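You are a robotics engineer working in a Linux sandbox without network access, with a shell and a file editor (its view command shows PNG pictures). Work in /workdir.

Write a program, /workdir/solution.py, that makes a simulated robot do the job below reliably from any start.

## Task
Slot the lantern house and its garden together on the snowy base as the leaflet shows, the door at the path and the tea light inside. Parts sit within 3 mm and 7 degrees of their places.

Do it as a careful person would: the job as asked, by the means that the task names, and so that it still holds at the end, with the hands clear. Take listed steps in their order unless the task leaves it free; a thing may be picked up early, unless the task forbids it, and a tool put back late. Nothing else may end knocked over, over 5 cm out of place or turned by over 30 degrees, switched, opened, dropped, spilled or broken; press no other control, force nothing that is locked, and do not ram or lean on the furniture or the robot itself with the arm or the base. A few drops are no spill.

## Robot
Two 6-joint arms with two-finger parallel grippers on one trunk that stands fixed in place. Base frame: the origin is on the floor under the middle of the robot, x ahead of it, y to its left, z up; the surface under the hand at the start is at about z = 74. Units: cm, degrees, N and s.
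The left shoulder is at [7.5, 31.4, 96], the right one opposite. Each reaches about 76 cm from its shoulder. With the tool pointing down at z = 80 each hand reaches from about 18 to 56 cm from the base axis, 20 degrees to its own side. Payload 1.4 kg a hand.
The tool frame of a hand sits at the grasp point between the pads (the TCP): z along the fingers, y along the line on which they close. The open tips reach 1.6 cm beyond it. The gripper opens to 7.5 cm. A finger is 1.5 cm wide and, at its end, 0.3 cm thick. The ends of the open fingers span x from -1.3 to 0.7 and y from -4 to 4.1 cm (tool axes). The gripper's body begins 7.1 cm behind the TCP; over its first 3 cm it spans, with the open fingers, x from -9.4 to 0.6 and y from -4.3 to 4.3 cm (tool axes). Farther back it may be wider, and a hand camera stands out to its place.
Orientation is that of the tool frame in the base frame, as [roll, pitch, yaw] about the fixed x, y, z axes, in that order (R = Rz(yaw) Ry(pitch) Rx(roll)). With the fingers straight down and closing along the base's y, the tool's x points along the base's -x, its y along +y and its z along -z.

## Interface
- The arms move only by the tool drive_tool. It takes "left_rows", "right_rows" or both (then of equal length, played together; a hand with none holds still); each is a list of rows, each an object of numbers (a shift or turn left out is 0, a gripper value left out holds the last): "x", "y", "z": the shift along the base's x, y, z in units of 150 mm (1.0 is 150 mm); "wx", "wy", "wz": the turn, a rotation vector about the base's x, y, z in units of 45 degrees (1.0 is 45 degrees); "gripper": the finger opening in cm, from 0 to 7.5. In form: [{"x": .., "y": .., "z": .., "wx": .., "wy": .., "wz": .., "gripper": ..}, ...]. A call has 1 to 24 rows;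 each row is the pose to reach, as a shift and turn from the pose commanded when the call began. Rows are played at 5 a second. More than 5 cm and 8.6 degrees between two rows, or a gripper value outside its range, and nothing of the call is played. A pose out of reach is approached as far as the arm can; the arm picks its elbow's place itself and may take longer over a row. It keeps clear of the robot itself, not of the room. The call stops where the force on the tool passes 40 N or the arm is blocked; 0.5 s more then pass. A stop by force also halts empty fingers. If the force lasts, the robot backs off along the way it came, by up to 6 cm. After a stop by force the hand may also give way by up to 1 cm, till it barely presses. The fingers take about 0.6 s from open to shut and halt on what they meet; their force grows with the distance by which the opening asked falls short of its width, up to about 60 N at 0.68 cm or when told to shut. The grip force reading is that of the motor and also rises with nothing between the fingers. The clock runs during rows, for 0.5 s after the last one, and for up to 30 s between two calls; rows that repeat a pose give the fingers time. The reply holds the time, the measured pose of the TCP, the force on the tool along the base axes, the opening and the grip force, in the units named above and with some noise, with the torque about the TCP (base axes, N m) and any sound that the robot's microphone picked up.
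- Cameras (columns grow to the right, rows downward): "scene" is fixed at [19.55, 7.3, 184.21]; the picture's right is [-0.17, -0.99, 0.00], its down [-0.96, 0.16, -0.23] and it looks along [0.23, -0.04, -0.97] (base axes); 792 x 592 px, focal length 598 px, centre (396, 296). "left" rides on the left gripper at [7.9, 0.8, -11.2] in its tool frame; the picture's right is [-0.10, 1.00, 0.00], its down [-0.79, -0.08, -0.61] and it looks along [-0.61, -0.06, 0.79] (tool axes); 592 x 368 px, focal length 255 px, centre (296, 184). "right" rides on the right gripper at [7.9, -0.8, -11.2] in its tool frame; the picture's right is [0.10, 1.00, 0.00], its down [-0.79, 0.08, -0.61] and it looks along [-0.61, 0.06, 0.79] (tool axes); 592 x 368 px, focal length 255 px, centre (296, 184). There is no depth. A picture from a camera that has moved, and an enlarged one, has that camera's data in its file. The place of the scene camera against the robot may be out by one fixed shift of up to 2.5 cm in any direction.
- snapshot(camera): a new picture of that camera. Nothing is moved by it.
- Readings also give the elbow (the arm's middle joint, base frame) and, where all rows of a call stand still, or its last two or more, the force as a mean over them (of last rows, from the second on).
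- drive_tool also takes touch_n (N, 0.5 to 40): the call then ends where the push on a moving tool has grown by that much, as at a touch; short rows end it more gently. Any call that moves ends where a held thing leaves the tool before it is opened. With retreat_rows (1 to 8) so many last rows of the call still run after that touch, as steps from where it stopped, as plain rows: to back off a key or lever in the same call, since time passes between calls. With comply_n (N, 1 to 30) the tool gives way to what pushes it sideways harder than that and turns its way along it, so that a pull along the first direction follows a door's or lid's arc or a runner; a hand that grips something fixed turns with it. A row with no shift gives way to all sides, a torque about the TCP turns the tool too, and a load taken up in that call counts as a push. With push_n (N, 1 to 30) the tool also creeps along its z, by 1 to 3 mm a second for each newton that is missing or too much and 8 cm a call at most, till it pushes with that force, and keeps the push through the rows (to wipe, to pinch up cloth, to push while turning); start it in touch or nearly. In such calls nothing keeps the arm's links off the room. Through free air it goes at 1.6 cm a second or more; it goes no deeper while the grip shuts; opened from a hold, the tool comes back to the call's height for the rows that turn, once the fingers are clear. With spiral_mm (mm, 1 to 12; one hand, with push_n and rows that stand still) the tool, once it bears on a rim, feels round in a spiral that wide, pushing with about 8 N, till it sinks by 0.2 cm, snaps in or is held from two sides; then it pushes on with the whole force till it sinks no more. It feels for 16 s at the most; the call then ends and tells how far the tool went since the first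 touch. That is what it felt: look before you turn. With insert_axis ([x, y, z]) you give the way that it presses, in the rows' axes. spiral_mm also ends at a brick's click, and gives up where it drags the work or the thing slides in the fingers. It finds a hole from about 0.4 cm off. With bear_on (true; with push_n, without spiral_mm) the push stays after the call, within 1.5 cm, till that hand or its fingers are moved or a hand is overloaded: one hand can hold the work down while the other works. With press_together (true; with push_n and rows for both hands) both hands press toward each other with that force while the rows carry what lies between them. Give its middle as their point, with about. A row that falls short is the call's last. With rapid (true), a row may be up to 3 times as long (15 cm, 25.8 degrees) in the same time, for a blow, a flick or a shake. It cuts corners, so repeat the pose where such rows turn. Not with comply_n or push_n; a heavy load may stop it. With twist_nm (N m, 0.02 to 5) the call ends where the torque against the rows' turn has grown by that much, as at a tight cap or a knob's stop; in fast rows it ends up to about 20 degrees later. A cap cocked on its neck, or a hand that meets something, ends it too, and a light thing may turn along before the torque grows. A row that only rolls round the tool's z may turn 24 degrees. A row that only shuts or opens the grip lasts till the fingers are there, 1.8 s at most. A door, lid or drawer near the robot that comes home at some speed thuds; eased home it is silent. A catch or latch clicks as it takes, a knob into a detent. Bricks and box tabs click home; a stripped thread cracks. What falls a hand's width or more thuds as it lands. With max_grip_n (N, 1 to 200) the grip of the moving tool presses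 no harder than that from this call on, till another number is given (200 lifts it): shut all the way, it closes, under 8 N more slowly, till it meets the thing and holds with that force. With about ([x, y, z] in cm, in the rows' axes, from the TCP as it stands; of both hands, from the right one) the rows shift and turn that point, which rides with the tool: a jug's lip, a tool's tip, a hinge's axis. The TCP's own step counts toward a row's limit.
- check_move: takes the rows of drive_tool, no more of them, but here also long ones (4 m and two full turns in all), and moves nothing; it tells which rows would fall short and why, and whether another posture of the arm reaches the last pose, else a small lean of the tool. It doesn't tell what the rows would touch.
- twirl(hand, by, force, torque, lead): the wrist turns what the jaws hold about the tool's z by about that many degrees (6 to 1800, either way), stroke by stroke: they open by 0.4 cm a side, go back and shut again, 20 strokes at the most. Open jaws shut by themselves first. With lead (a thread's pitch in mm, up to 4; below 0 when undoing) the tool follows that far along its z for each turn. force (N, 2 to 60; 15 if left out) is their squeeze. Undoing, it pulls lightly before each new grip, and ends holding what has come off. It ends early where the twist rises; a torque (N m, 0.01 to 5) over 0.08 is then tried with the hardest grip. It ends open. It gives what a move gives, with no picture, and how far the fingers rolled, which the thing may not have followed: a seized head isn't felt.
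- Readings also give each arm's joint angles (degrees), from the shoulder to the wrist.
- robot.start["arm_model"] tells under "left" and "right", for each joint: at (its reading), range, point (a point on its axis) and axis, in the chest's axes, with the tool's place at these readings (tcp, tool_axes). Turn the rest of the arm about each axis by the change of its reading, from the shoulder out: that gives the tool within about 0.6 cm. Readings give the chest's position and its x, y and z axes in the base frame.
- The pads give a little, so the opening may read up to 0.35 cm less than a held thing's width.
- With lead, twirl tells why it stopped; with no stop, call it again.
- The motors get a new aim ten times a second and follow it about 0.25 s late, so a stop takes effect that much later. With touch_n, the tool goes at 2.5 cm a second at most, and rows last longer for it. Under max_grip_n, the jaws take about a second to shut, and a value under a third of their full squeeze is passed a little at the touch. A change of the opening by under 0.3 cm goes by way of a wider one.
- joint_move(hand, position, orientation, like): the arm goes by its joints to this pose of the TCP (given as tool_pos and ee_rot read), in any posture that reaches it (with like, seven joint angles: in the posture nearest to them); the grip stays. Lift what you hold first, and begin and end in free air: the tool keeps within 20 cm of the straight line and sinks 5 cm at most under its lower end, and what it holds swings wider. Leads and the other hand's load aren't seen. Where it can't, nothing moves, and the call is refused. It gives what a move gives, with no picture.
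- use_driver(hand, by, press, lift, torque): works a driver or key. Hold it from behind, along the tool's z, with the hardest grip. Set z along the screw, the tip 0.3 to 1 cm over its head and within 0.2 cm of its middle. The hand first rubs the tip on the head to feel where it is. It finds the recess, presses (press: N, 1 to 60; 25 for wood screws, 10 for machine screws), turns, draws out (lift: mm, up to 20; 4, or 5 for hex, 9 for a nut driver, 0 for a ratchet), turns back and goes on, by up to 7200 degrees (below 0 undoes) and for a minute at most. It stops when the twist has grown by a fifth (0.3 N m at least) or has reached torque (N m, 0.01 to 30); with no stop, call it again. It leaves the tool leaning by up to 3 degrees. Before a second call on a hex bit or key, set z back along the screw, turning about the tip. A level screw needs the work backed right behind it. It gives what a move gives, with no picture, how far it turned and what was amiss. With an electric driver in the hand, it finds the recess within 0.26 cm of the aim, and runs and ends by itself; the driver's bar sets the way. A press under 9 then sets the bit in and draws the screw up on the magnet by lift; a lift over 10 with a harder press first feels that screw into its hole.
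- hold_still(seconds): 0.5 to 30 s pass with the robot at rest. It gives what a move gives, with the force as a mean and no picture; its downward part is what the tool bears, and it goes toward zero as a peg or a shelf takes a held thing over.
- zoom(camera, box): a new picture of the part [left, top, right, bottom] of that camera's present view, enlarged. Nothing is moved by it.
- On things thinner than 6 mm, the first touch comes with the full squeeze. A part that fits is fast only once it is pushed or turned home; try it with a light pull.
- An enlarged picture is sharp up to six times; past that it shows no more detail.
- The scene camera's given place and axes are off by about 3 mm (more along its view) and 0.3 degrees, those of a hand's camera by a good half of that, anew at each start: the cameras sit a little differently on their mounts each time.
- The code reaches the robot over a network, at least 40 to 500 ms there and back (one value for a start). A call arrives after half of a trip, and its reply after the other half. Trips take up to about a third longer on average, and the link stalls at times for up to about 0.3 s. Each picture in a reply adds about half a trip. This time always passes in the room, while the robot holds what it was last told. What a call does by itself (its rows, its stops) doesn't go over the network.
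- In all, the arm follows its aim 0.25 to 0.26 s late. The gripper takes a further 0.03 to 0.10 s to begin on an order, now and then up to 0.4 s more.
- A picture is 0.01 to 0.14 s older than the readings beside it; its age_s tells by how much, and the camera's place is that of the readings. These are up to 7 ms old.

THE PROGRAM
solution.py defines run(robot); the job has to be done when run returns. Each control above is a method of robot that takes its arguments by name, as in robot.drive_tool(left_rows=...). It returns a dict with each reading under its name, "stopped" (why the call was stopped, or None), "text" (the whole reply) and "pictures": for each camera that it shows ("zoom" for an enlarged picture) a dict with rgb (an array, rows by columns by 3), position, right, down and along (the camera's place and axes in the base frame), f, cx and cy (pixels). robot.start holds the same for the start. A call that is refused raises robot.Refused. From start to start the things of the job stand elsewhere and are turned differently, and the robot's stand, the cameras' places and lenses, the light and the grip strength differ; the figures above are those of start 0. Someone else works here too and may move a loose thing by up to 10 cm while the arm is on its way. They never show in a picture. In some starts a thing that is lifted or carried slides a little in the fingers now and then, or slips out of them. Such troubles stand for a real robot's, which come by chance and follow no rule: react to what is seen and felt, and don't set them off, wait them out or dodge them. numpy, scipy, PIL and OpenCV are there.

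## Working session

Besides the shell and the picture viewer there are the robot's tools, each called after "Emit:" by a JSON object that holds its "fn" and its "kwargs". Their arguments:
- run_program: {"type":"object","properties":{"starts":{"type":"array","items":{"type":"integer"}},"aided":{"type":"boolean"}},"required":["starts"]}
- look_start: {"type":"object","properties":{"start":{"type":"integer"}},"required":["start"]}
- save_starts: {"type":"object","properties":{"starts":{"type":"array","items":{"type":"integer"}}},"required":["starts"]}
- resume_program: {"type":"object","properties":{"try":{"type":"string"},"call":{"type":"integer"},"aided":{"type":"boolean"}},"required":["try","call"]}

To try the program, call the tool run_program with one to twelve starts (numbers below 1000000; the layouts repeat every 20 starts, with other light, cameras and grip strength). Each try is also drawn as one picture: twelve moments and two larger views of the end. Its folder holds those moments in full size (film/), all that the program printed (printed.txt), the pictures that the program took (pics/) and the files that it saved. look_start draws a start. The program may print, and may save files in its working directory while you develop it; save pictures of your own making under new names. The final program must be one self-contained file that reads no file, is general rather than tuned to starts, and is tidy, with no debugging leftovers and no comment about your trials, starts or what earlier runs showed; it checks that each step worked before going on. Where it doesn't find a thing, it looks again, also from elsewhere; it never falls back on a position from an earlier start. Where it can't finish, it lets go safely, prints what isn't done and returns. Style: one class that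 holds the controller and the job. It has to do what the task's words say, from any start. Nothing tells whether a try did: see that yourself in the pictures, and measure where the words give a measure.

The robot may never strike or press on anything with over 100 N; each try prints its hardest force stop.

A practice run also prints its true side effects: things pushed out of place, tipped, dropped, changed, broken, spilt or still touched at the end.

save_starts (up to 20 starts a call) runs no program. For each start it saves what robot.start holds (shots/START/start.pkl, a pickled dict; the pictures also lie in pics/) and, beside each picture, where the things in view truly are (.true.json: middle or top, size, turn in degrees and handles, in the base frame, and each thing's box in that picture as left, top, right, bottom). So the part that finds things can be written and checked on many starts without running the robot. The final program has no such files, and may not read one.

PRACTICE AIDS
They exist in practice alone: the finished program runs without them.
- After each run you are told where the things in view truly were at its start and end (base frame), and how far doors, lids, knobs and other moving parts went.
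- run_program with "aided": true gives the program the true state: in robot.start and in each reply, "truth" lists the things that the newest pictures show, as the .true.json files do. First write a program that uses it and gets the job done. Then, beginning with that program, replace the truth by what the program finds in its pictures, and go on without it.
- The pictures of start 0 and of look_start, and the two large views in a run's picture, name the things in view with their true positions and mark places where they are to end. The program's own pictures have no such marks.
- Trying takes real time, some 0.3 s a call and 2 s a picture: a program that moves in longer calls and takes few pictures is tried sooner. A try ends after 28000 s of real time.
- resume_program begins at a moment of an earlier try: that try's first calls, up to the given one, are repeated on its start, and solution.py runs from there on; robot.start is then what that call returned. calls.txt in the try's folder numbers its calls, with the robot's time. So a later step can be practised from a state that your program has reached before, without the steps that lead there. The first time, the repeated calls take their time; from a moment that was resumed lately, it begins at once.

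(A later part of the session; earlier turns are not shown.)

```bash
cd /workdir; cat src/f_handling.py
```

```text
    # ---- planning

    def reach_cost(self, arm, poses, rise):
        """What it costs to reach these poses and to rise from them, by the joints' limits and the hand's tilt."""
        joints = self.joints_for(arm, np.stack([poses, raised(poses, rise)]))
        margin = np.minimum(joint_margin(joints), joints[..., 2] - STRETCHED).min(0)
        tilt = ((180 - tilt_of(poses)) / 42) ** 2 * np.where(poses[..., 2, 0] > 0, 2, 1)
        return np.where(margin > 3, 10 / np.maximum(margin, 3) + tilt, NO_WAY)

    def reach_costs(self, poses, rise):
        return np.array([self.reach_cost(arm, poses, rise) for arm in self.arms])

    def room_cost(self, item, poses, opening):
        """What it costs to have an open hand at these poses, by how near it comes to other things."""
        others = [other for other in self.landmarks() + [self.leaflet, self.trunk] if other is not item]
        gap = self.room(self.hand_bodies(self.arms[0], poses, opening), others)
        return np.where(gap > 0.1, 2 * np.maximum(1 - gap, 0) ** 2, NO_WAY)

    def with_room(self, item, costs, poses, openings, enough=40):
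        """Adds the cost of the room to each arm's costs, from the cheapest on till enough are possible."""
        least, room = costs.min(0).ravel(), np.full(costs[0].size, NO_WAY)
        poses, openings = poses.reshape(-1, 4, 4), np.broadcast_to(openings, costs[0].shape).ravel()
        rank = least.reshape(-1, costs.shape[-1]).argsort(0).argsort(0).ravel()
        order = np.argsort(least + 2 * rank)[:min((least < NO_WAY).sum(), 800)]
        for first in range(0, len(order), 80):
            some = order[first:first + 80]
            room[some] = self.room_cost(item, poses[some], openings[some])
            if (room < NO_WAY).sum() >= enough:
                break
        return costs + room.reshape(costs[0].shape)

    def holder(self, item):
        return next((arm for arm in self.arms if arm.load is item), None)

    def holds_at(self, item, pose):
        """The item's grasps, with what each costs each arm where the item lies at this pose."""
        holds, picks = item.grasps, pose @ item.grasps.poses
        costs = self.with_room(item, holds.cost + self.reach_costs(picks, 3), picks, holds.opening, 200)
        return Record(poses=holds.poses, width=holds.width, opening=holds.opening, cost=costs)

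    def holds_now(self, item):
        holder = self.holder(item)
        if holder is None:
            return self.holds_at(item, world(item))
        return Record(poses=inv(item.pose)[None], width=np.array([holder.width]), opening=np.zeros(1),
                      cost=np.array([[0.0 if arm is holder else NO_WAY] for arm in self.arms]))

    def seat_costs(self, step, holds, enough=40):
        """The step's goals, and the cost of reaching them for each arm, goal and grasp."""
        goals = world(self.frames[step.on]) @ step.seats
        puts = goals[:, None] @ holds.poses
        costs = holds.cost[..., None, :] + self.reach_costs(puts, step.entry + 1.5)
        return goals, self.with_room(self.parts[step.name], costs, puts, holds.width + LET_GO, enough)

    def plan(self, step, holds):
        """The cheapest way to do the step with one of these holds; it costs NO_WAY or more if there is none."""
        goals, costs = self.seat_costs(step, holds)
        hand, goal, grasp = np.unravel_index(costs.argmin(), costs.shape)
        return Record(cost=costs.min(), step=step, arm=self.arms[hand], goal=goals[goal], grasp=holds.poses[grasp],
                      width=holds.width[grasp], opening=holds.opening[grasp])

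    def free_spots(self, item, keep_clear=np.zeros((0, 3))):
        """Level places on the board or the table with room round them, the handiest first."""
        spots = np.mgrid[-27:16:3, -39:40:3, :1].reshape(3, -1).T.astype(float)
        radius = norm(item.shape.high - item.shape.low) / 2
        taken = np.vstack([apply(world(other), other.shape.skin) for other in self.landmarks()[1:] if other is not item]
                          + [RACK_POINTS, keep_clear])
        room = KDTree(taken[:, :2]).query(spots[:, :2])[0] - radius
        level = abs((abs(spots[:, :2]) - BOARD_HALF).max(1)) > radius
        ahead = apply(inv(self.trunk.pose), spots)
        off_base = (abs(apply(inv(self.base.pose), spots)[:, :2]) > self.base.shape.high[:2]).any(1)
        good = (room > 1.5) & level & off_base & (ahead[:, 0] > 21 + radius) & self.on_table(spots)
        order = np.argsort(norm(ahead[:, :2] - (34, 0), axis=1) / 6 - np.minimum(room, 5))
        return spots[order[good[order]], :2]

    def cheapest_at(self, poses, grasps, costs):
        """For each pose of an item, the least cost of reaching it with one of the grasps that the costs allow."""
        totals = [np.full(len(poses), NO_WAY)]
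        for arm, own in zip(self.arms, costs):
            for grasp in np.argsort(own)[:min((own < NO_WAY).sum(), 60)]:
                hands = poses @ grasps[grasp]
                above = np.min([apply(hands, model.corners)[..., 2].min(1) for model in (arm.tool.shape, arm.fingers[0].shape)], 0)
                totals.append(own[grasp] + self.reach_cost(arm, hands, 3) + NO_WAY * (above < ground(poses[:, :3, 3])))
        return np.min(totals, 0)

    def plan_halt(self, item, onward=None, keep_clear=np.zeros((0, 3))):
        """A way to set the item down at a free spot, from which the onward step can be done."""
        holds, leans = self.holds_now(item), not item.parent and apart(world(item), settled(item))[1] > 12
        poses = np.array([lying(item, spot, yaw, rest) for spot in self.free_spots(item, keep_clear)[:60:2]
                          for rest in item.rests + ([as_it_lies(item)] if leans else []) for yaw in range(0, 360, 30)])
        costs, best = self.cheapest_at(poses, holds.poses, holds.cost), Record(cost=NO_WAY)
        if onward:
            costs += self.cheapest_at(poses, item.grasps.poses, self.seat_costs(onward, item.grasps, 200)[1].min(1))
        for count, index in enumerate(np.argsort(costs)[:300]):
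            if costs[index] + count / 20 >= best.cost or costs[index] >= NO_WAY:
                break
            way = self.plan(step(item.name, poses[index], [0], 0.2, on='board'), holds)
            if onward and way.cost < best.cost:
                way.cost += self.plan(onward, self.holds_at(item, way.goal)).cost
            best = way if way.cost < best.cost else best
        return best

    def plan_route(self, goal):
        """The way to do a step, or else the first leg of a way round by one or two halts."""
        item = self.parts[goal.name]
        way = self.plan(goal, self.holds_now(item))
        if not item.flat and way.cost > 8:
            way = min(way, self.plan_halt(item, goal), key=lambda each: each.cost)
        if not item.flat and way.cost >= NO_WAY:
            places = [lying(item, spot, 0, item.rests[0]) for spot in self.free_spots(item)[:40:4]]
            stand = step(item.name, np.array(places), ALL_ROUND[::2], 0.2, on='board')
            way = self.plan(stand, self.holds_now(item)) if tilt_of(world(item)) > 45 else way
            way = way if way.cost < NO_WAY else self.plan_halt(item, stand)
        return way

    def rehearse(self, pose):
        """The cost of the whole building with the base at this pose, and the things that it would shut in."""
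        before, total, shut_in = [(item, item.pose, item.parent) for item in self.parts.values()], 0, []
        self.base.pose = pose
        for each in STEPS:
            item = self.parts[each.name]
            holds = self.holds_now(item)
            cost = self.plan(each, holds).cost
            if cost > 8 and not item.flat:
                shut_in += [item] * bool(holds.cost.min() >= NO_WAY)
                cost = min(cost, self.plan(each, item.grasps).cost + 4)
            total += min(cost, 30)
            item.pose, item.parent = each.seats[0], self.frames[each.on]
        for item, pose, parent in before:
            item.pose, item.parent = pose, parent
        return total, shut_in

    def base_costs(self, poses):
        """How hard the building is to reach with the base at each of these poses."""
        total = np.zeros(len(poses))
        for each in STEPS[1:]:
            item, costs = self.parts[each.name], []
            seats = (poses if each.on == 'base' else poses @ ROOF_SEAT)[:, None] @ each.seats
            for arm in self.arms:
                picks = item.grasps.cost + (self.reach_cost(arm, item.pose @ item.grasps.poses, 3) if item.flat else 0)
                some = np.argsort(picks)[:10]
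                puts = self.reach_cost(arm, seats[:, :, None] @ item.grasps.poses[some], each.entry + 1.5)
                costs.append((puts + picks[some]).min((1, 2)))
            total += np.minimum(np.min(costs, 0), 30)
        return total

    def sweeps(self, path, points):
        """Whether the base comes too near to the points along this path."""
        gaps = (abs(apply(inv(path), points)[..., :2]) - self.base.shape.high[:2]).max(2).min(1)
        return gaps.min() < min(1.0, gaps[0] - 0.05) or gaps[-1] < 1.0

    def plan_slide(self):
        """Where the base is best built on, how to slide it there, and what has to be moved out of the way first."""
        grid = np.mgrid[-9:4:2, -6:5:2, 0:360:15].reshape(3, -1)
        goals = planar(grid[0], grid[1], BASE_HEIGHT, grid[2])
        slots = apply(goals, [(x, y, 0) for x, y, _ in SLOTS.values()])
        ahead = apply(inv(self.trunk.pose) @ goals, self.base.shape.corners)[..., 0].min(1)
        goals = goals[(abs(slots[..., 0]).max(1) < BOARD_HALF[0] - 1) & (ahead > 22)]
        distance, angle = apart(self.base.pose, goals)
        efforts, (limit, shut_in), trials = 2 + distance / 15 + angle / 120, self.rehearse(self.base.pose), 0
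        best, holds = Record(arm=None, path=self.base.pose[None], blocking=shut_in), self.base.grasps
        fixed = np.vstack([RACK_POINTS] + [corners_of(item) for item in self.parts.values() if self.in_rack(item)])
        for guess, effort, goal in sorted(zip(self.base_costs(goals) + efforts, efforts, goals), key=lambda trial: trial[0]):
            if guess >= limit or trials >= 8:
                break
            path = between(self.base.pose, goal, np.linspace(0, 1, 13))
            if self.sweeps(path, fixed):
                continue
            blocking = [item for item in self.loose_things() if item is not self.base and self.sweeps(path, corners_of(item))]
            reach = (holds.cost + self.reach_costs(path[:, None] @ holds.poses, 3).max(1)) / 2 + 3 * len(blocking)
            if guess + reach.min() >= limit:
                continue
            (cost, shut_in), trials = self.rehearse(goal), trials + 1
            for index in np.argsort(reach, axis=None)[:20]:
                hand, grasp = np.unravel_index(index, reach.shape)
                if cost + effort + reach[hand, grasp] >= limit:
                    break
                if self.room_cost(self.base, path @ holds.poses[grasp], holds.opening[grasp]).max() < NO_WAY:
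                    limit = cost + effort + reach[hand, grasp]
                    best = Record(arm=self.arms[hand], path=path, blocking=blocking + shut_in, grasp=holds.poses[grasp],
                                  width=holds.width[grasp], opening=holds.opening[grasp])
        return best

    # ---- handling

    def settle(self, arm, goal):
        """Makes up for the hand's miss of a pose. It arrives from above, so the joints rub as in the descent to come."""
        start = self.aim(arm)
        aim = tidy(goal @ inv(arm.tool.pose) @ start)
        way = [between(start, raised(aim, 0.7), row_shares(start, raised(aim, 0.7), 1.0, 3)), raised(aim, [0.7, 0.35, 0])]
        self.play(arm, self.within_limits(arm, np.concatenate(way)))

    def feel_to(self, arm, goal, step=0.4):
        """Shifts the hand to the goal's place unless it touches something. Returns the distance left."""
        for _ in range(2):
            before = arm.tool.pose[:3, 3]
            stopped = self.move(arm, shift(*(goal[:3, 3] - before)) @ self.aim(arm), step, touch_n=TOUCH)
            if not stopped or norm(arm.tool.pose[:3, 3] - before) < 0.15:
                break
        return norm(goal[:3, 3] - arm.tool.pose[:3, 3])

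    def rise(self, arm, height):
        self.move(arm, raised(self.aim(arm), height), 0.6)

    def grip(self, item, way):
        """Closes the fingers on the item as planned."""
        arm = way.arm

        def over(height):
            pick = world(item) @ way.grasp
            up = np.array([0, 0, 1]) - pick[2, 1] * pick[:3, 1]
            return shift(*up * height / up[2]) @ pick

        height = corners_of(item)[:, 2].max() + 0.8 - apply(over(0), [(0, 0, FINGERTIP)])[0, 2]
        self.park(self.other(arm))
        self.travel(arm, over(height + 5))
        self.set_fingers(arm, way.opening)
        self.check(arm, [item], corners_of(item))
        self.travel(arm, over(height + 1))
        self.move(arm, over(height))
        for _ in range(4):
            self.check(arm, [item], corners_of(item) if item is not self.base else apply(over(0), 3 * AROUND))
            miss = to_vector(inv(over(height)) @ arm.tool.pose)
            if abs(miss[1]) < 0.07 and norm(miss[:3]) < 0.2 and norm(miss[3:]) < 1.2:
                break
            self.settle(arm, over(height))
        left = self.feel_to(arm, over(0))
        if left < 0.35:
            self.look(arm, [] if item.flat else [item], apply(over(0), 3 * AROUND))
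            self.set_fingers(arm, 0)
            if max(way.width - 0.45, 0.1) < arm.gap < way.width + 0.2:
                slide = to_vector(inv(arm.tool.pose @ shift(z=1.2)) @ over(0) @ shift(z=1.2)) * [1, 0, 1, 0, 1, 0]
                item.pose = tidy(shift(z=1.2) @ from_vector(slide) @ shift(z=-1.2) @ inv(way.grasp))
                item.parent, arm.load, arm.width = arm.tool, item, way.width
                return
            self.set_fingers(arm, way.opening)
        self.move(arm, over(height))
        item.lead = 0.0
        raise InterruptedError(f'the fingers missed the {item.name}')

    def take(self, item, way, lift):
        self.grip(item, way)
        if self.feel_to(way.arm, raised(way.arm.tool.pose, lift), 0.3) > 0.6:
            self.let_go(way.arm, None)
            raise InterruptedError(f'the {item.name} did not come free')

    def let_go(self, arm, parent):
        item, arm.load = arm.load, None
        item.parent, item.pose = parent, tidy(inv(world(parent)) @ world(item) if parent else world(item))
        self.set_fingers(arm, arm.width + LET_GO)
        self.rise(arm, corners_of(item)[:, 2].max() + 1.2 - apply(arm.tool.pose, [(0, 0, FINGERTIP)])[0, 2])

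    def put(self, way):
        """Lines the held part up over its seat, lowers it home and lets it go."""
        arm, item, step, on = way.arm, way.arm.load, way.step, self.frames[way.step.on]
        seat, height = inv(world(on)) @ way.goal, step.entry + 0.45
        fixed = [self.parts[name] for name in (('base', step.on, *step.supports) if on is not self.board else ())]
        fixed = list({each.name: each for each in fixed}.values())

        def over(level, offset=(0, 0)):
            return raised(world(on) @ seat @ shift(*offset), level) @ inv(item.pose)

        def scene():
            return np.vstack([corners_of(item), apply(world(on) @ seat, item.shape.corners)])

        self.travel(arm, over(height + 6))
        self.check(arm, fixed, scene())
        self.travel(arm, over(height + 1.5))
        watcher = self.other(arm)
        self.watch(watcher, item, raised(world(on) @ seat, height / 2))
        for offset in FUMBLES:
            self.move(arm, over(height + 0.5))
            for count in range(5):
                self.check(arm, fixed + ([] if item.flat else [item]), scene())
                if count == 0:
                    self.look(watcher, [item], scene())
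                miss = to_vector(inv(over(height, offset) @ item.pose) @ world(item))
                log('  hover', miss)
                if norm(miss[:2]) < 0.06 and abs(miss[2]) < 0.2 and norm(miss[3:]) < 1.0:
                    break
                self.settle(arm, over(height, offset))
            if self.feel_to(arm, over(0.25, offset)) < 0.2:
                self.feel_to(arm, over(-0.3, offset), 0.12)
            log('  seated', to_vector(inv(world(on) @ seat) @ world(item)), 'F', self.reply[arm.hand + '_force'])
            if arm.tool.pose[2, 3] - over(0)[2, 3] < 0.3:
                item.pose = inv(arm.tool.pose) @ world(on) @ seat
                self.let_go(arm, None if on is self.board else on)
                if on is self.board and not self.in_rack(item):
                    item.pose = settled(item)
                self.look(arm, fixed + [item], corners_of(item))
                self.look(watcher, [item], corners_of(item))
                log('  released', to_vector(inv(world(on) @ seat) @ world(item)), '%.2f' % item.share)
                return
            self.rise(arm, over(height)[2, 3] - arm.tool.pose[2, 3])
        raise InterruptedError(f'the {item.name} did not go in')

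    def deliver(self, way):
        step, item = way.step, self.parts[way.step.name]
        log('STEP', step.name, step.on, way.arm.hand, '%.1f' % way.cost, to_vector(way.grasp @ shift(z=FINGERTIP) @ FINGERS_DOWN))
        if not way.arm.load:
            self.take(item, way, step.entry + 1.0 if item.parent else 2.0)
        self.put(way)

    # ---- the job

    def sits(self, step):
        """Whether the part was last seen in its place."""
        item = self.parts[step.name]
        if not item.known or item.parent is not self.frames[step.on]:
            return False
        centre = (item.shape.low + item.shape.high) / 2
        offset = norm(apply(step.seats, [centre])[:, 0] - apply(item.pose, [centre]), axis=1)
        angle = apart(step.seats, item.pose)[1] if len(item.turns) > 1 else tilt_of(item.pose)
        return bool(((offset < 0.42) & (angle < 6.5)).any())

    def place_base(self):
        """Slides the base to where both hands can work on it. Returns whether it lies there."""
        slide = self.plan_slide()
        log('STEP slide', slide.arm and slide.arm.hand, to_vector(slide.path[0]), to_vector(slide.path[-1]), [i.name for i in slide.blocking])
        for item in slide.blocking:
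            swept = apply(slide.path @ np.diag([1.25, 1.35, 1, 1]), self.base.shape.skin).reshape(-1, 3)
            way = self.plan_halt(item, keep_clear=np.vstack([swept, apply(slide.path, self.base.shape.skin).reshape(-1, 3)]))
            if way.cost < NO_WAY:
                self.deliver(way)
                return False
            if slide.arm and self.sweeps(slide.path, corners_of(item)):
                raise InterruptedError(f'no hand can move the {item.name} out of the way')
        if slide.arm is None:
            return True
        arm = slide.arm
        self.grip(self.base, slide)
        path = between(world(self.base), slide.path[-1], row_shares(world(self.base), slide.path[-1], 0.8, 3))
        self.play(arm, self.within_limits(arm, raised(path @ inv(self.base.pose), 0.05)))
        self.let_go(arm, None)
        self.base.pose = planar(*self.base.pose[:2, 3], BASE_HEIGHT, yaw_of(self.base.pose))
        self.rise(arm, 5)
        self.check(arm, [self.base], corners_of(self.base))
        distance, angle = apart(self.base.pose, slide.path[-1])
        return distance < 1 and angle < 5

    def fit(self, step):
        """One try at a step, or at getting its part to where it can be done from. Returns whether the part sits."""
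        item = self.parts[step.name]
        if not item.known:
            raise InterruptedError(f'the {item.name} was not found')
        way = self.plan_route(step)
        if way.cost >= NO_WAY:
            raise InterruptedError(f'no hand can bring the {item.name} to its place')
        self.deliver(way)
        return way.step is step and self.sits(step)

    def persist(self, name, action):
        """Repeats an action till it reports success, and looks round again whenever it was upset."""
        for _ in range(7):
            try:
                if action():
                    return
            except InterruptedError as trouble:
                print(f'{trouble}; looking again')
                log('NOTE', trouble)
                self.survey()
        raise RuntimeError(f'the {name} could not be put in place')

    def build(self):
        self.get_ready()
        self.survey()
        self.persist('base', self.place_base)
        for each in STEPS:
            self.persist(each.name, lambda: self.fit(each))
```

```bash
cd /workdir; cat dev/hooks.py dev/run_steps.py dev/off.py dev/v.py dev/sim.py dev/plan_all.py dev/brief.sh dev/make.sh dev/pa.sh
```

```text
# ---- dev hooks
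import time, pickle, json, os, traceback
np.set_printoptions(precision=2,suppress=True,linewidth=220)
TRUTH={}
class Tap:
    def __init__(s,r): s.r=r; s.start=r.start; s.Refused=r.Refused; s.n=0; s.pics=0; s.note(r.start)
    def note(s,rep):
        if rep.get('truth'):
            seen={}
            for t in rep['truth']: seen.setdefault(t['name'],[]).append(t)
            TRUTH.update(seen)
        if 'clock' in rep: s.clock=rep['clock']
    def __getattr__(s,k):
        f=getattr(s.r,k)
        def g(**kw):
            rep=f(**kw); s.n+=1; s.pics+=k in('snapshot','zoom'); s.note(rep)
            if k=='drive_tool':
                extra=[l for l in rep['text'].split('\n') if l.strip() and not l.startswith(('left_','right_','chest','clock')) and 'joints allow' not in l]
                if extra: log('   !',' | '.join(extra).replace('; the commanded pose is now the measured one','')[:150])
            return rep
        return g
LOG=open('log.txt','w'); T0=time.time(); TAP=None
def log(*a): print('%4.0f c%d'%(time.time()-T0,TAP.n if TAP else 0),*a,file=LOG,flush=True)
def overlay(view,things,wanted,k=1,spacing=5):
    s=edge_samples(view,things,wanted,spacing)
    im=cv2.resize(np.clip(view.rgb,0,255).astype(np.uint8),None,fx=k,fy=k,interpolation=cv2.INTER_CUBIC)
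    if len(s.owner):
        off,mer=edge_peaks(view,s,4); good=((mer>0.25)&(abs(off)<1+np.hypot(.7,.012*view.f/s.depth)[:,None])).any(1)
        for p,g in zip(s.pixels,good): cv2.circle(im,tuple(int(v) for v in np.round((p*k-0.5)*16)),14,(0,255,0) if g else (255,0,255),-1,cv2.LINE_AA,4)
    return im
def dump(b,views,tag,extra=()):
    th=b.things()+[e for e in extra if not e.known]; want=[t for t in th if t is not b.trunk and 'hand' not in t.name]
    im=np.hstack([overlay(v,th,want,1.5) for v in views])
    cv2.imwrite('o%03d_%s.jpg'%(TAP.n,tag.replace(' ','_')),im[...,::-1],[1,88])
def state(b,views,tag):
    d={k:v for k,v in vars(b).items() if k not in('robot','reply')}; d['reply']={k:v for k,v in b.reply.items() if k not in('pictures',)}
    vs=[Record(camera=v.camera,f=v.f,centre=v.centre,rgb=v.rgb.astype(np.uint8)) for v in views]
    import gzip; pickle.dump((d,vs,dict(TRUTH)),gzip.open('s%03d_%s.pk'%(TAP.n,tag.replace(' ','_')),'wb',1))
KEY={'base':'snowy base','tea light':'battery tea light','roof':'folded roof','fence':'picket fence','gable':'gable wall','tabbed half':'tabbed tree half','pointed half':'pointed tree half','leaflet':'lantern house leaflet'}
BOARD={}
def truth_frame(robot):
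    tr=robot.start.get('truth')
    if not tr: return
    g=lambda n:[t for t in tr if n in t['name']]
    if g('door') and len(g('gable'))==2:
        d=np.array(g('door')[0]['centre'][:2]); m=np.mean([t['centre'][:2] for t in g('gable')],0); v=d-m; yaw=np.degrees(np.arctan2(v[1],v[0])-np.arctan2(40.6,-3))
        BOARD['pose']=planar(*(d+m)/2,74.9,yaw)@shift(10.5,-1.2); return
    if not g('board'): return
    b=g('board')[0]; yaw=b['yaw']+90
    if g('door') and len(g('gable'))==2:
        v=np.array(g('door')[0]['centre'][:2])-np.mean([t['centre'][:2] for t in g('gable')],0); yaw=np.degrees(np.arctan2(v[1],v[0])-np.arctan2(40.6,-3))
    BOARD['pose']=planar(*b['centre'][:2],74.9,yaw)
def versus(item):
    if not BOARD: return ''
    n=item.name.replace('first ','').replace('second ',''); L=TRUTH.get(KEY.get(n,n),[])
    if not L: return 'no truth'
    c=middle(item); P=apply(inv(BOARD['pose']),[t['centre'] for t in L]); i=norm(P-c,axis=1).argmin(); t=L[i]
    return 'err %s yaw %.1f/%.1f tilt %.1f/%s'%(c-P[i],yaw_of(world(item)),wrap(t['yaw']-yaw_of(BOARD['pose'])),tilt_of(world(item)),t['tilt'])
def patch(name,after):
    f=getattr(Builder,name)
    def g(self,*a,**k):
        t=time.time(); r=f(self,*a,**k); after(self,r,time.time()-t,*a,**k); return r
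    setattr(Builder,name,g)
_look=Builder.look; VIEWS=[]
patch('picture',lambda s,r,t,*a:VIEWS.__setitem__(slice(None),[r])); patch('close_up',lambda s,r,t,*a:VIEWS.append(r))
def look(self,arm,loose,points=None):
    t=time.time(); p=arm.tool.pose.copy(); before=[world(i) for i in loose]
    if SAVE: pre=pickle.dumps(({k:v for k,v in vars(self).items() if k not in('robot','reply')},arm.hand,[i.name for i in loose],points))
    r=_look(self,arm,loose,points)
    log('  look',arm.hand,r is not None,to_vector(inv(p)@arm.tool.pose),'board %.2f/%d'%(self.board.share,self.board.amount))
    for i,w in zip(loose,before):
        if i.amount>5: log('      ',i.name,'%.2f/%d'%(i.share,i.amount),to_vector(inv(w)@world(i)),versus(i))
    if SAVE:
        import gzip; pickle.dump((pre,{k:v for k,v in self.reply.items() if k!='pictures'},arm.read,[dict(f=v.f,cx=v.centre[0],cy=v.centre[1],rgb=cv2.imencode('.png',v.rgb.astype(np.uint8))[1]) for v in VIEWS],dict(TRUTH),BOARD),gzip.open('l%03d.pk'%TAP.n,'wb',1))
    return r
Builder.look=look
_rec=recognise
def recognise(views,things,item,spot):
    t=time.time()
    _rec(views,things,item,spot); log('  recognise',item.name,spot,'%.2f/%d'%(item.share,item.amount),versus(item),'%.1fs'%(time.time()-t))
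_tw=compare_twin
def compare_twin(view,things,item):
    _tw(view,things,item); log('  twin',item.name,'lead %.0f %.2f/%d'%(item.lead,item.share,item.amount),versus(item))
patch('fit_camera',lambda s,r,t,arm:log('camera',arm.hand,to_vector(arm.camera.pose@inv(arm.mount)),np.array([f.share for f in arm.fingers])))
SAVE=True
def begin(robot):
    global TAP,B
    truth_frame(robot); TAP=Tap(robot); B=Builder(TAP); return B
def final(b):
    B0=TRUTH.get('snowy base')
    if not B0: return
    P=planar(*B0[0]['centre'][:2],B0[0]['centre'][2]+0.9,B0[0]['yaw'])
    for st in STEPS:
        it=b.parts[st.name]; n=st.name.replace('first ','').replace('second ',''); L=TRUTH.get(KEY.get(n,n),[])
        seat=(ROOF_SEAT if st.on=='roof' else np.eye(4))@st.seats[0]; c=apply(seat,[(it.shape.low+it.shape.high)/2])[0]
        if not L: continue
        Q=apply(inv(P),[t['centre'] for t in L])-c; i=norm(Q,axis=1).argmin()
        log('FINAL',st.name,Q[i],'yaw %.0f tilt %s'%(wrap(L[i]['yaw']-B0[0]['yaw']-yaw_of(seat)),L[i]['tilt']))
def run(robot):
    b=begin(robot)
    try:
        b.get_ready(); b.survey(); b.persist('base',b.place_base); bad=set()
        for st in STEPS:
            if bad & {st.on,*st.supports}: bad.add(st.name); continue
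            for k in range(4):
                try:
                    if b.fit(st): break
                except InterruptedError as e:
                    print(e); log('NOTE',e); it=b.parts[st.name]
                    if it.flat and not it.known: bad.add(st.name); it.pose=shift(0,0,-50); it.known=True; it.parent=b.board; break
                    b.survey()
            else:
                bad.add(st.name); print('FAILED',st.name)
                if any(a.load for a in b.arms): break
        for arm in b.arms: b.park(arm)
        print('BUILT, not done:',bad)
    except Exception: log(traceback.format_exc()); print('EXC')
    final(b)
import sys,gzip,pickle,os; sys.path.insert(0,'/workdir'); os.chdir('/tmp')
import solution as S
from solution import *
class Fake: n=0
S.TAP=Fake(); S.SAVE=False; S.LOG=sys.stdout
def load(f):
    d,vs,tr=pickle.load(gzip.open('/workdir/'+f)); b=Builder.__new__(Builder); vars(b).update(d); S.B=b; S.TRUTH.clear(); S.TRUTH.update(tr)
    views=[make_view(dict(rgb=v.rgb,f=v.f,cx=v.centre[0],cy=v.centre[1]),v.camera) for v in vs]
    return b,views
def armof(b,views): return [a for a in b.arms if a.camera is views[0].camera][0]
def loadl(f):
    """state before a look, plus its views"""
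    pre,reply,read,vs,tr,board=pickle.load(gzip.open('/workdir/'+f)); d,hand,loose,points=pickle.loads(pre)
    b=Builder.__new__(Builder); vars(b).update(d); b.reply=reply; S.B=b; S.TRUTH.clear(); S.TRUTH.update(tr); S.BOARD.update(board)
    arm=[a for a in b.arms if a.hand==hand][0]; arm.read=read; b.update_arms()
    views=[make_view(dict(rgb=cv2.imdecode(v['rgb'],1),f=v['f'],cx=v['cx'],cy=v['cy']),arm.camera) for v in vs]
    return b,arm,[b.parts[n] for n in loose],points,views
def show(b,views,out,k=1.5,want=None):
    th=b.things(); want=want or [t for t in th if t is not b.trunk and 'hand' not in t.name]
    cv2.imwrite(out,np.hstack([overlay(v,th,want,k) for v in views])[...,::-1])
import sys; sys.path.insert(0,'/workdir')
from dev.off import *
ims=[]
for f in sys.argv[1:]:
    b,arm,loose,points,views=loadl(f)
    it=iter(views); b.picture=lambda a:next(it); b.close_up=lambda *a:next(it)
    import time; t=time.time()
    S._look(b,arm,loose,points); print(f,[(i.name,round(i.share,2),to_vector(i.pose)) for i in loose],time.time()-t)
    th=b.things(); want=[t for t in th if t is not b.trunk and 'hand' not in t.name]
    ims.append(np.hstack([overlay(views[0],th,want,1.3)[:478,:769],cv2.resize(overlay(views[-1],th,want,1.3),(769,478))]))
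cv2.imwrite('/tmp/m.png',np.vstack(ims)[...,::-1])
from dev.off import *
import json,glob
def truths(i):
    out={}
    for f in glob.glob('/workdir/shots/%d/pics/*.true.json'%i):
        d=json.load(open(f)); d=d if isinstance(d,list) else d.get('things',d)
        for t in d: out[(t['name'],tuple(np.round(t['centre'],0)))]=t
    return list(out.values())
class R:
    Refused=Exception
def setup(i):
    r=R(); r.start=pickle.load(open('/workdir/shots/%d/start.pkl'%i,'rb')); tr=truths(i); b=Builder(r)
    A=[];Bp=[]
    for t in tr:
        for k,n in (('door wall','door wall'),('window wall','window wall'),('snowman','snowman'),('picket fence','fence')):
            if t['name']==k: A.append(RACKS[n][:2]); Bp.append(t['centre'][:2]); yaw=t['yaw']+90
    g=[t for t in tr if t['name']=='gable wall']
    if len(g)==2: A.append((-9,-19.1)); Bp.append(np.mean([t['centre'][:2] for t in g],0)); yaw=g[0]['yaw']
    bd=[t for t in tr if 'board' in t['name']]
    if A: T=turn('z',yaw); P=shift(*(np.mean(Bp,0)-apply(T,[np.r_[np.mean(A,0),0]])[0,:2]),74.9)@T
    else: P=planar(*bd[0]['centre'][:2],74.9,bd[0]['yaw']+90); yaw=bd[0]['yaw']+90
    st=inv(P); b.errors[:3]=st[0,3],st[1,3],yaw_of(st); b.update_arms(); b.boardpose=P
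    for n,k in (('base','snowy base'),('tea light','battery tea light'),('roof','folded roof'),('chimney','chimney')):
        L=[t for t in tr if t['name']==k]; it=b.parts[n]
        if not L: continue
        t=L[0]; c=apply(st,[t['centre']])[0]; rest=it.rests[0]
        if n=='chimney' and t['tilt']>45: rest=it.rests[1]
        it.pose=lying(it,c[:2],t['yaw']-yaw,rest); it.known=True
        if 3<t['tilt']<45:
            k=(abs(c[:2])-BOARD_HALF).argmax(); out=np.zeros(3); out[k]=np.sign(c[k]); m=middle(it)
            it.pose=shift(*c)@from_vector(np.r_[0,0,0,np.cross([0,0,1],out)*t['tilt']])@shift(*-m)@it.pose
    L=[t for t in tr if 'leaflet' in t['name']]
    if L: b.leaflet.pose=st@planar(*L[0]['centre'][:2],74,L[0]['yaw']+90)@shift(-9.6)
    else: b.leaflet.pose=shift(22,0,TABLE_Z)
    for a in b.arms: a.command=a.read=forward(a.hand,b.own_side(a,PARK)); a.parked=True
    b.update_arms(); return b
import sys; sys.path.insert(0,'/workdir')
from dev.sim import *
import time
for i in map(int,sys.argv[1:]):
    b=setup(i); t=time.time(); out=[]
    for k in range(5):
        sl=b.plan_slide(); moved=False
        for it in sl.blocking:
            w=b.plan_halt(it,keep_clear=np.vstack([apply(sl.path@m,b.base.shape.skin).reshape(-1,3) for m in (np.eye(4),np.diag([1.25,1.35,1,1]))])); out.append('aside %s %.0f'%(it.name,w.cost))
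            if w.cost<NO_WAY: it.pose=w.goal; moved=True; break
        if moved: continue
        if sl.arm: b.base.pose=sl.path[-1]; out.append('slide %s (%d %d %d)'%(sl.arm.hand[0],*b.base.pose[:2,3].round(),round(yaw_of(b.base.pose))))
        break
    out.append('%.0fs'%(time.time()-t))
    for st in STEPS:
        it=b.parts[st.name]
        for k in range(4):
            w=b.plan_route(st)
            if w.cost>=NO_WAY or w.step is st: break
            out.append('[%s%.0f]'%(w.arm.hand[0],w.cost)); it.pose=w.goal
        out.append('%s%.1f'%(w.arm.hand[0],w.cost) if w.cost<NO_WAY else 'NONE')
        it.parent=b.parts[st.on]; it.pose=st.seats[0]
    print(i,*out,'%.0fs'%(time.time()-t),flush=True)
#!/bin/bash
grep -E 'STEP|!|fail|seated|released|False|NO WAY|Error|NOTE' $1/log.txt | grep -v 'changed by as much' | cut -c6-${2:-150} | sed 's/  */ /g'
#!/bin/bash
cd /workdir; cat src/a_geometry.py src/b_models.py src/c_vision.py src/d_job.py src/e_control.py $(ls src/f_*.py 2>/dev/null) dev/hooks.py $1 > solution.py; python3 -m pyflakes solution.py 2>/dev/null | head; python3 -c "import ast;ast.parse(open('solution.py').read())"
cd /workdir; python3 dev/plan_all.py 0 1 2 3 4 5 6 7 8 9 > /tmp/pa0.txt 2>&1 & python3 dev/plan_all.py 10 11 12 13 14 15 16 17 18 19 > /tmp/pa1.txt 2>&1; wait; cat /tmp/pa0.txt /tmp/pa1.txt
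```

View /workdir/start0/pics/000_scene.png

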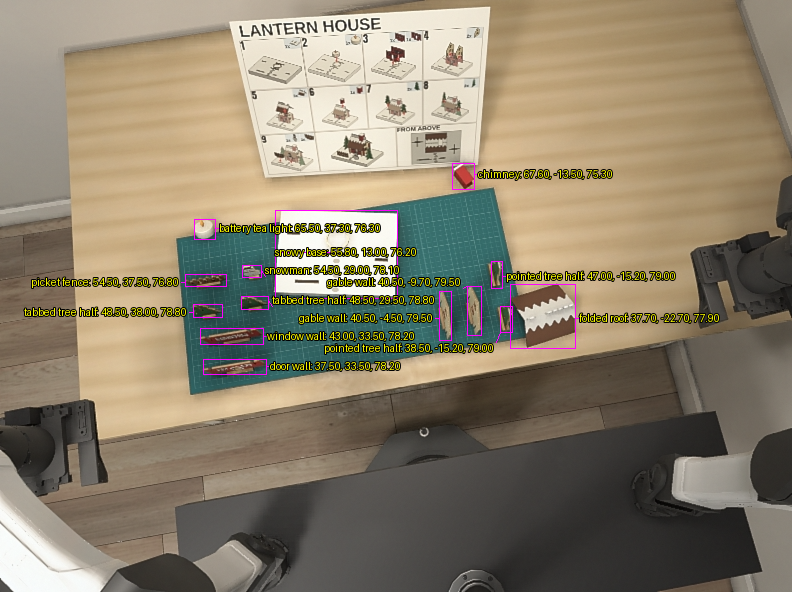

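```bash
cd /workdir; ls runs | tail -30; ls runs/012_start25 | head -20; dev/brief.sh runs/012_start25 170 | head -30; grep FINAL runs/012_start31/log.txt; du -sh runs; df -h . | tail -1
```

```text
007_start22
007_start44
007_start7
008_start0
008_start12
008_start3
008_start7
009_start0
009_start12
009_start14
009_start2
009_start3
009_start7
010_start10
010_start8
011_start10
011_start7
011_start8
012_start20
012_start21
012_start23
012_start24
012_start25
012_start26
012_start29
012_start31
012_start32
012_start34
012_start37
012_start38
calls.txt
film
film.png
l013.pk
l023.pk
l031.pk
l035.pk
l041.pk
l045.pk
l048.pk
l051.pk
l057.pk
l060.pk
l063.pk
l066.pk
l072.pk
l076.pk
l079.pk
l085.pk
l088.pk
c35 STEP slide left [ 1.06 -1. 2.25 0.02 -0.02 -18.61] [ -7. 0. 2.2 0. -0. -75. ] []
c53 ! stopped in row 7 (left hand): the held thing left the tool
c53 NOTE the base slipped out of the fingers
c66 STEP slide left [ 1.1 -0.95 2.21 -0.02 -0.01 -18.69] [ -9. 0. 2.2 0. 0. 120. ] []
c81 ! stopped in row 10 (left hand): the held thing left the tool
c81 NOTE the base slipped out of the fingers
c94 STEP slide left [ 0.91 -1.08 2.32 -0.01 -0. -17.7 ] [ -9. 0. 2.2 -0. -0. 120. ] []
c115 ! stopped in row 10 (left hand): the held thing left the tool
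c115 NOTE the base slipped out of the fingers
c128 STEP slide left [ 1.03 -0.98 2.28 -0.02 -0.05 -17.9 ] [ -9. 0. 2.2 -0. 0. 120. ] []
c152 ! stopped in row 10 (left hand): the held thing left the tool
c152 NOTE the base slipped out of the fingers
c165 STEP slide left [ 0.74 -0.99 2.22 0. 0.01 -16.52] [ -9. 0. 2.2 -0. 0. 120. ] []
c180 ! stopped in row 12 (left hand): the held thing left the tool
c180 NOTE the base slipped out of the fingers
c193 STEP slide left [ 0.13 -1.04 2.17 0.03 0.02 -12.85] [ -9. 0. 2.2 0. -0. 120. ] []
c211 ! stopped in row 11 (left hand): the held thing left the tool
c211 NOTE the base slipped out of the fingers
c224 STEP slide left [ -0.31 -1.31 2.31 0.05 0.01 -10.23] [ -9. -0. 2.2 0. -0. 120. ] []
c242 ! stopped in row 10 (left hand): the held thing left the tool
c242 NOTE the base slipped out of the fingers
aise RuntimeError(f'the {name} could not be put in place')
meError: the base could not be put in place
3.4G	runs
/dev/vda        252G  4.9G   77G   6% /
```

```bash
cd /workdir; sed -n '/STEP slide/,$p' runs/012_start25/log.txt | head -50 | cut -c6-200; sed -n '45,56p;76,83p' runs/012_start25/calls.txt | cut -c1-260
```

```text
c35 STEP slide left [  1.06  -1.     2.25   0.02  -0.02 -18.61] [ -7.    0.    2.2   0.   -0.  -75. ] []
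c41   look left True [ 0.26 -0.01  0.11 -0.15  0.33  0.11] board 0.96/772
c41        base 0.95/438 [-0.03  0.12 -0.   -0.   -0.   -0.09] err [-0.03  0.03  0.1 ] yaw -18.7/-19.0 tilt 0.0/0
c45   look left True [ 0.07  0.02 -0.06 -0.06  0.14 -0.03] board 0.93/542
c45        base 0.86/676 [ 0.01 -0.02 -0.   -0.    0.    0.03] err [-0.03  0.01  0.1 ] yaw -18.7/-19.0 tilt 0.0/0
c48   look left True [ 0.07 -0.01 -0.03 -0.1   0.1  -0.04] board 0.94/538
c48        base 0.85/663 [-0.01 -0.   -0.   -0.    0.    0.02] err [-0.03  0.01  0.1 ] yaw -18.6/-19.0 tilt 0.0/0
c51   look left True [ 0.04  0.04 -0.04 -0.04  0.07 -0.12] board 0.93/512
c51        base 0.77/674 [ 0.01  0.   -0.   -0.   -0.   -0.05] err [-0.02  0.01  0.1 ] yaw -18.7/-19.0 tilt 0.0/0
c53    ! stopped in row 7 (left hand): the held thing left the tool
c53 NOTE the base slipped out of the fingers
c57   look left True [-0.08 -0.02 -0.05 -0.15 -0.07 -0.  ] board 0.71/372
c57        chimney 0.96/13 [ 0.03  0.04 -0.01 -0.01 -0.12 -0.06] err [-0.07  0.05 -0.04] yaw 2.9/2.0 tilt 0.6/0
c57   recognise base [-28.25 -31.25] 0.18/90 err [-30.24 -29.64  -0.97] yaw 90.4/-19.0 tilt 0.0/0 1.8s
c57   recognise base [ 1.75 -0.75] 1.00/101 err [0.02 0.03 0.06] yaw -18.8/-19.0 tilt 0.0/0 2.4s
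c60   look right True [-0.   -0.03  0.    0.09 -0.16  0.11] board 0.88/277
c60        base 0.84/32 [ 0.03 -0.08 -0.    0.   -0.    0.1 ] err [ 0.02 -0.05  0.06] yaw -18.7/-19.0 tilt 0.0/0
c60        roof 0.92/46 [ 0.11 -0.05 -0.03  0.12  0.32  0.32] err [-0.85 -0.15  0.76] yaw -132.1/-132.0 tilt 0.9/0
c60        chimney 1.00/11 [ 0.03 -0.02  0.01  0.08  0.01 -0.12] err [-0.04  0.02 -0.03] yaw 2.8/2.0 tilt 0.5/0
c63   look left True [ 0.03 -0.11 -0.04  0.03 -0.05 -0.05] board 0.91/547
c63        base 0.95/201 [-0.02  0.06  0.   -0.    0.   -0.11] err [0.03 0.02 0.06] yaw -18.8/-19.0 tilt 0.0/0
c63        roof 0.47/67 [ 0.51 -0.34 -0.06  0.68  0.88  1.25] err [-1.51 -0.32  0.7 ] yaw -130.8/-132.0 tilt 0.9/0
c63        chimney 0.97/19 [ 0.02 -0.04  0.01 -0.42 -0.    0.12] err [-0.02  0.   -0.02] yaw 2.9/2.0 tilt 0.8/0
c63        tea light 0.97/11 [ 0.01  0.03  0.01 -0.04  0.02 -0.02] err [-0.03  0.03 -0.01] yaw 3.5/98.0 tilt 25.2/26
c66   look right True [ 0.1  -0.02  0.01  0.18  0.26  0.01] board 0.87/528
c66        base 0.90/183 [-0.01 -0.07 -0.    0.   -0.    0.15] err [ 0.   -0.05  0.06] yaw -18.7/-19.0 tilt 0.0/0
c66        roof 0.93/74 [-0.6   0.4   0.15 -0.62 -1.14 -1.64] err [-0.74 -0.1   0.86] yaw -132.5/-132.0 tilt 1.1/0
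c66        chimney 1.00/16 [-0.02  0.01 -0.    0.19  0.13  0.16] err [-0.04  0.   -0.02] yaw 3.0/2.0 tilt 0.6/0
c66        tea light 1.00/12 [-0.01 -0.01 -0.01 -0.05  0.03 -0.08] err [-0.04  0.02 -0.01] yaw 3.4/98.0 tilt 25.2/26
c66 STEP slide left [  1.1   -0.95   2.21  -0.02  -0.01 -18.69] [ -9.    0.    2.2   0.    0.  120. ] []
c72   look left True [ 0.07 -0.14  0.09 -0.11  0.4  -0.04] board 0.96/402
c72        base 0.92/509 [ 0.    0.07  0.   -0.    0.   -0.17] err [0.02 0.02 0.06] yaw -18.9/-19.0 tilt 0.0/0
c76   look left True [-0.   -0.03 -0.01 -0.19  0.18 -0.05] board 0.92/251
c76        base 0.85/720 [-0.   -0.01  0.   -0.    0.   -0.03] err [0.02 0.   0.06] yaw -18.9/-19.0 tilt 0.0/0
c79   look left True [ 0.01 -0.05  0.02 -0.12  0.15 -0.09] board 0.93/255
c79        base 0.86/740 [ 0.    0.01  0.   -0.    0.   -0.  ] err [0.02 0.01 0.06] yaw -18.9/-19.0 tilt 0.0/0
c81    ! stopped in row 10 (left hand): the held thing left the tool
c81 NOTE the base slipped out of the fingers
c85   look left True [-0.04 -0.01 -0.05 -0.11 -0.12 -0.04] board 0.72/371
c85        chimney 0.96/11 [-0.01  0.02 -0.01 -0.02 -0.21  0.05] err [-0.06  0.02 -0.03] yaw 3.1/2.0 tilt 0.7/0
c85   recognise base [-28.25 -32.25] 0.16/48 err [-34.84 -29.31  -0.64] yaw 89.6/-18.0 tilt 0.0/0 1.7s
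c85   recognise base [ 1.75 -1.25] 1.00/110 err [-0.12  0.02  0.17] yaw -17.8/-18.0 tilt 0.0/0 7.1s
c88   look right True [-0.05  0.01  0.02  0.01 -0.19  0.03] board 0.88/278
c88        base 0.83/33 [ 0.03 -0.19 -0.    0.   -0.    0.01] err [-0.15 -0.16  0.17] yaw -17.8/-18.0 tilt 0.0/0
c88        roof 0.91/41 [ 0.2  -0.07 -0.06  0.22  0.29  0.58] err [-0.93 -0.18  0.8 ] yaw -132.1/-132.0 tilt 0.9/0
c88        chimney 1.00/14 [-0.01  0.01 -0.    0.25 -0.11 -0.1 ] err [-0.07  0.02 -0.03] yaw 3.0/2.0 tilt 0.7/0
c91   look left True [ 0.04 -0.06 -0.04  0.05 -0.03 -0.06] board 0.89/538
c91        base 0.95/200 [ 0.02  0.18  0.   -0.    0.   -0.02] err [-0.08  0.    0.17] yaw -17.8/-18.0 tilt 0.0/0
c91        roof 0.44/65 [ 0.46 -0.33 -0.07  0.69  0.73  1.22] err [-1.54 -0.31  0.74] yaw -130.9/-132.0 tilt 1.2/0
c91        chimney 0.96/15 [ 0.04 -0.03  0.01 -0.12 -0.08  0.13] err [-0.03 -0.   -0.02] yaw 3.1/2.0 tilt 0.8/0
45 78.5 s zoom
46 80.6 s drive_tool
47 80.7 s snapshot
48 81.3 s zoom
49 83.2 s drive_tool
50 83.3 s snapshot
51 83.9 s zoom
52 86.2 s drive_tool
53 88.1 s drive_tool
54 89.3 s drive_tool
55 90.5 s drive_tool
56 93.3 s drive_tool
76 140.2 s zoom
77 142.4 s drive_tool
78 142.5 s snapshot
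79 143.1 s zoom
80 145.5 s drive_tool
81 148.1 s drive_tool
82 149.3 s drive_tool
83 150.6 s drive_tool
```

```bash
cd /workdir; export OMP_NUM_THREADS=1; dev/make.sh dev/run_steps.py; python3 dev/v.py runs/012_start25/l051.pk runs/012_start25/l079.pk
```

```text
runs/012_start25/l051.pk [('base', np.float64(0.77), array([  1.08,  -0.9 ,   2.25,   0.02,  -0.02, -18.68]))] 1.2545242309570312
runs/012_start25/l079.pk [('base', np.float64(0.86), array([  1.12,  -0.89,   2.21,  -0.02,  -0.01, -18.9 ]))] 1.2499587535858154
```

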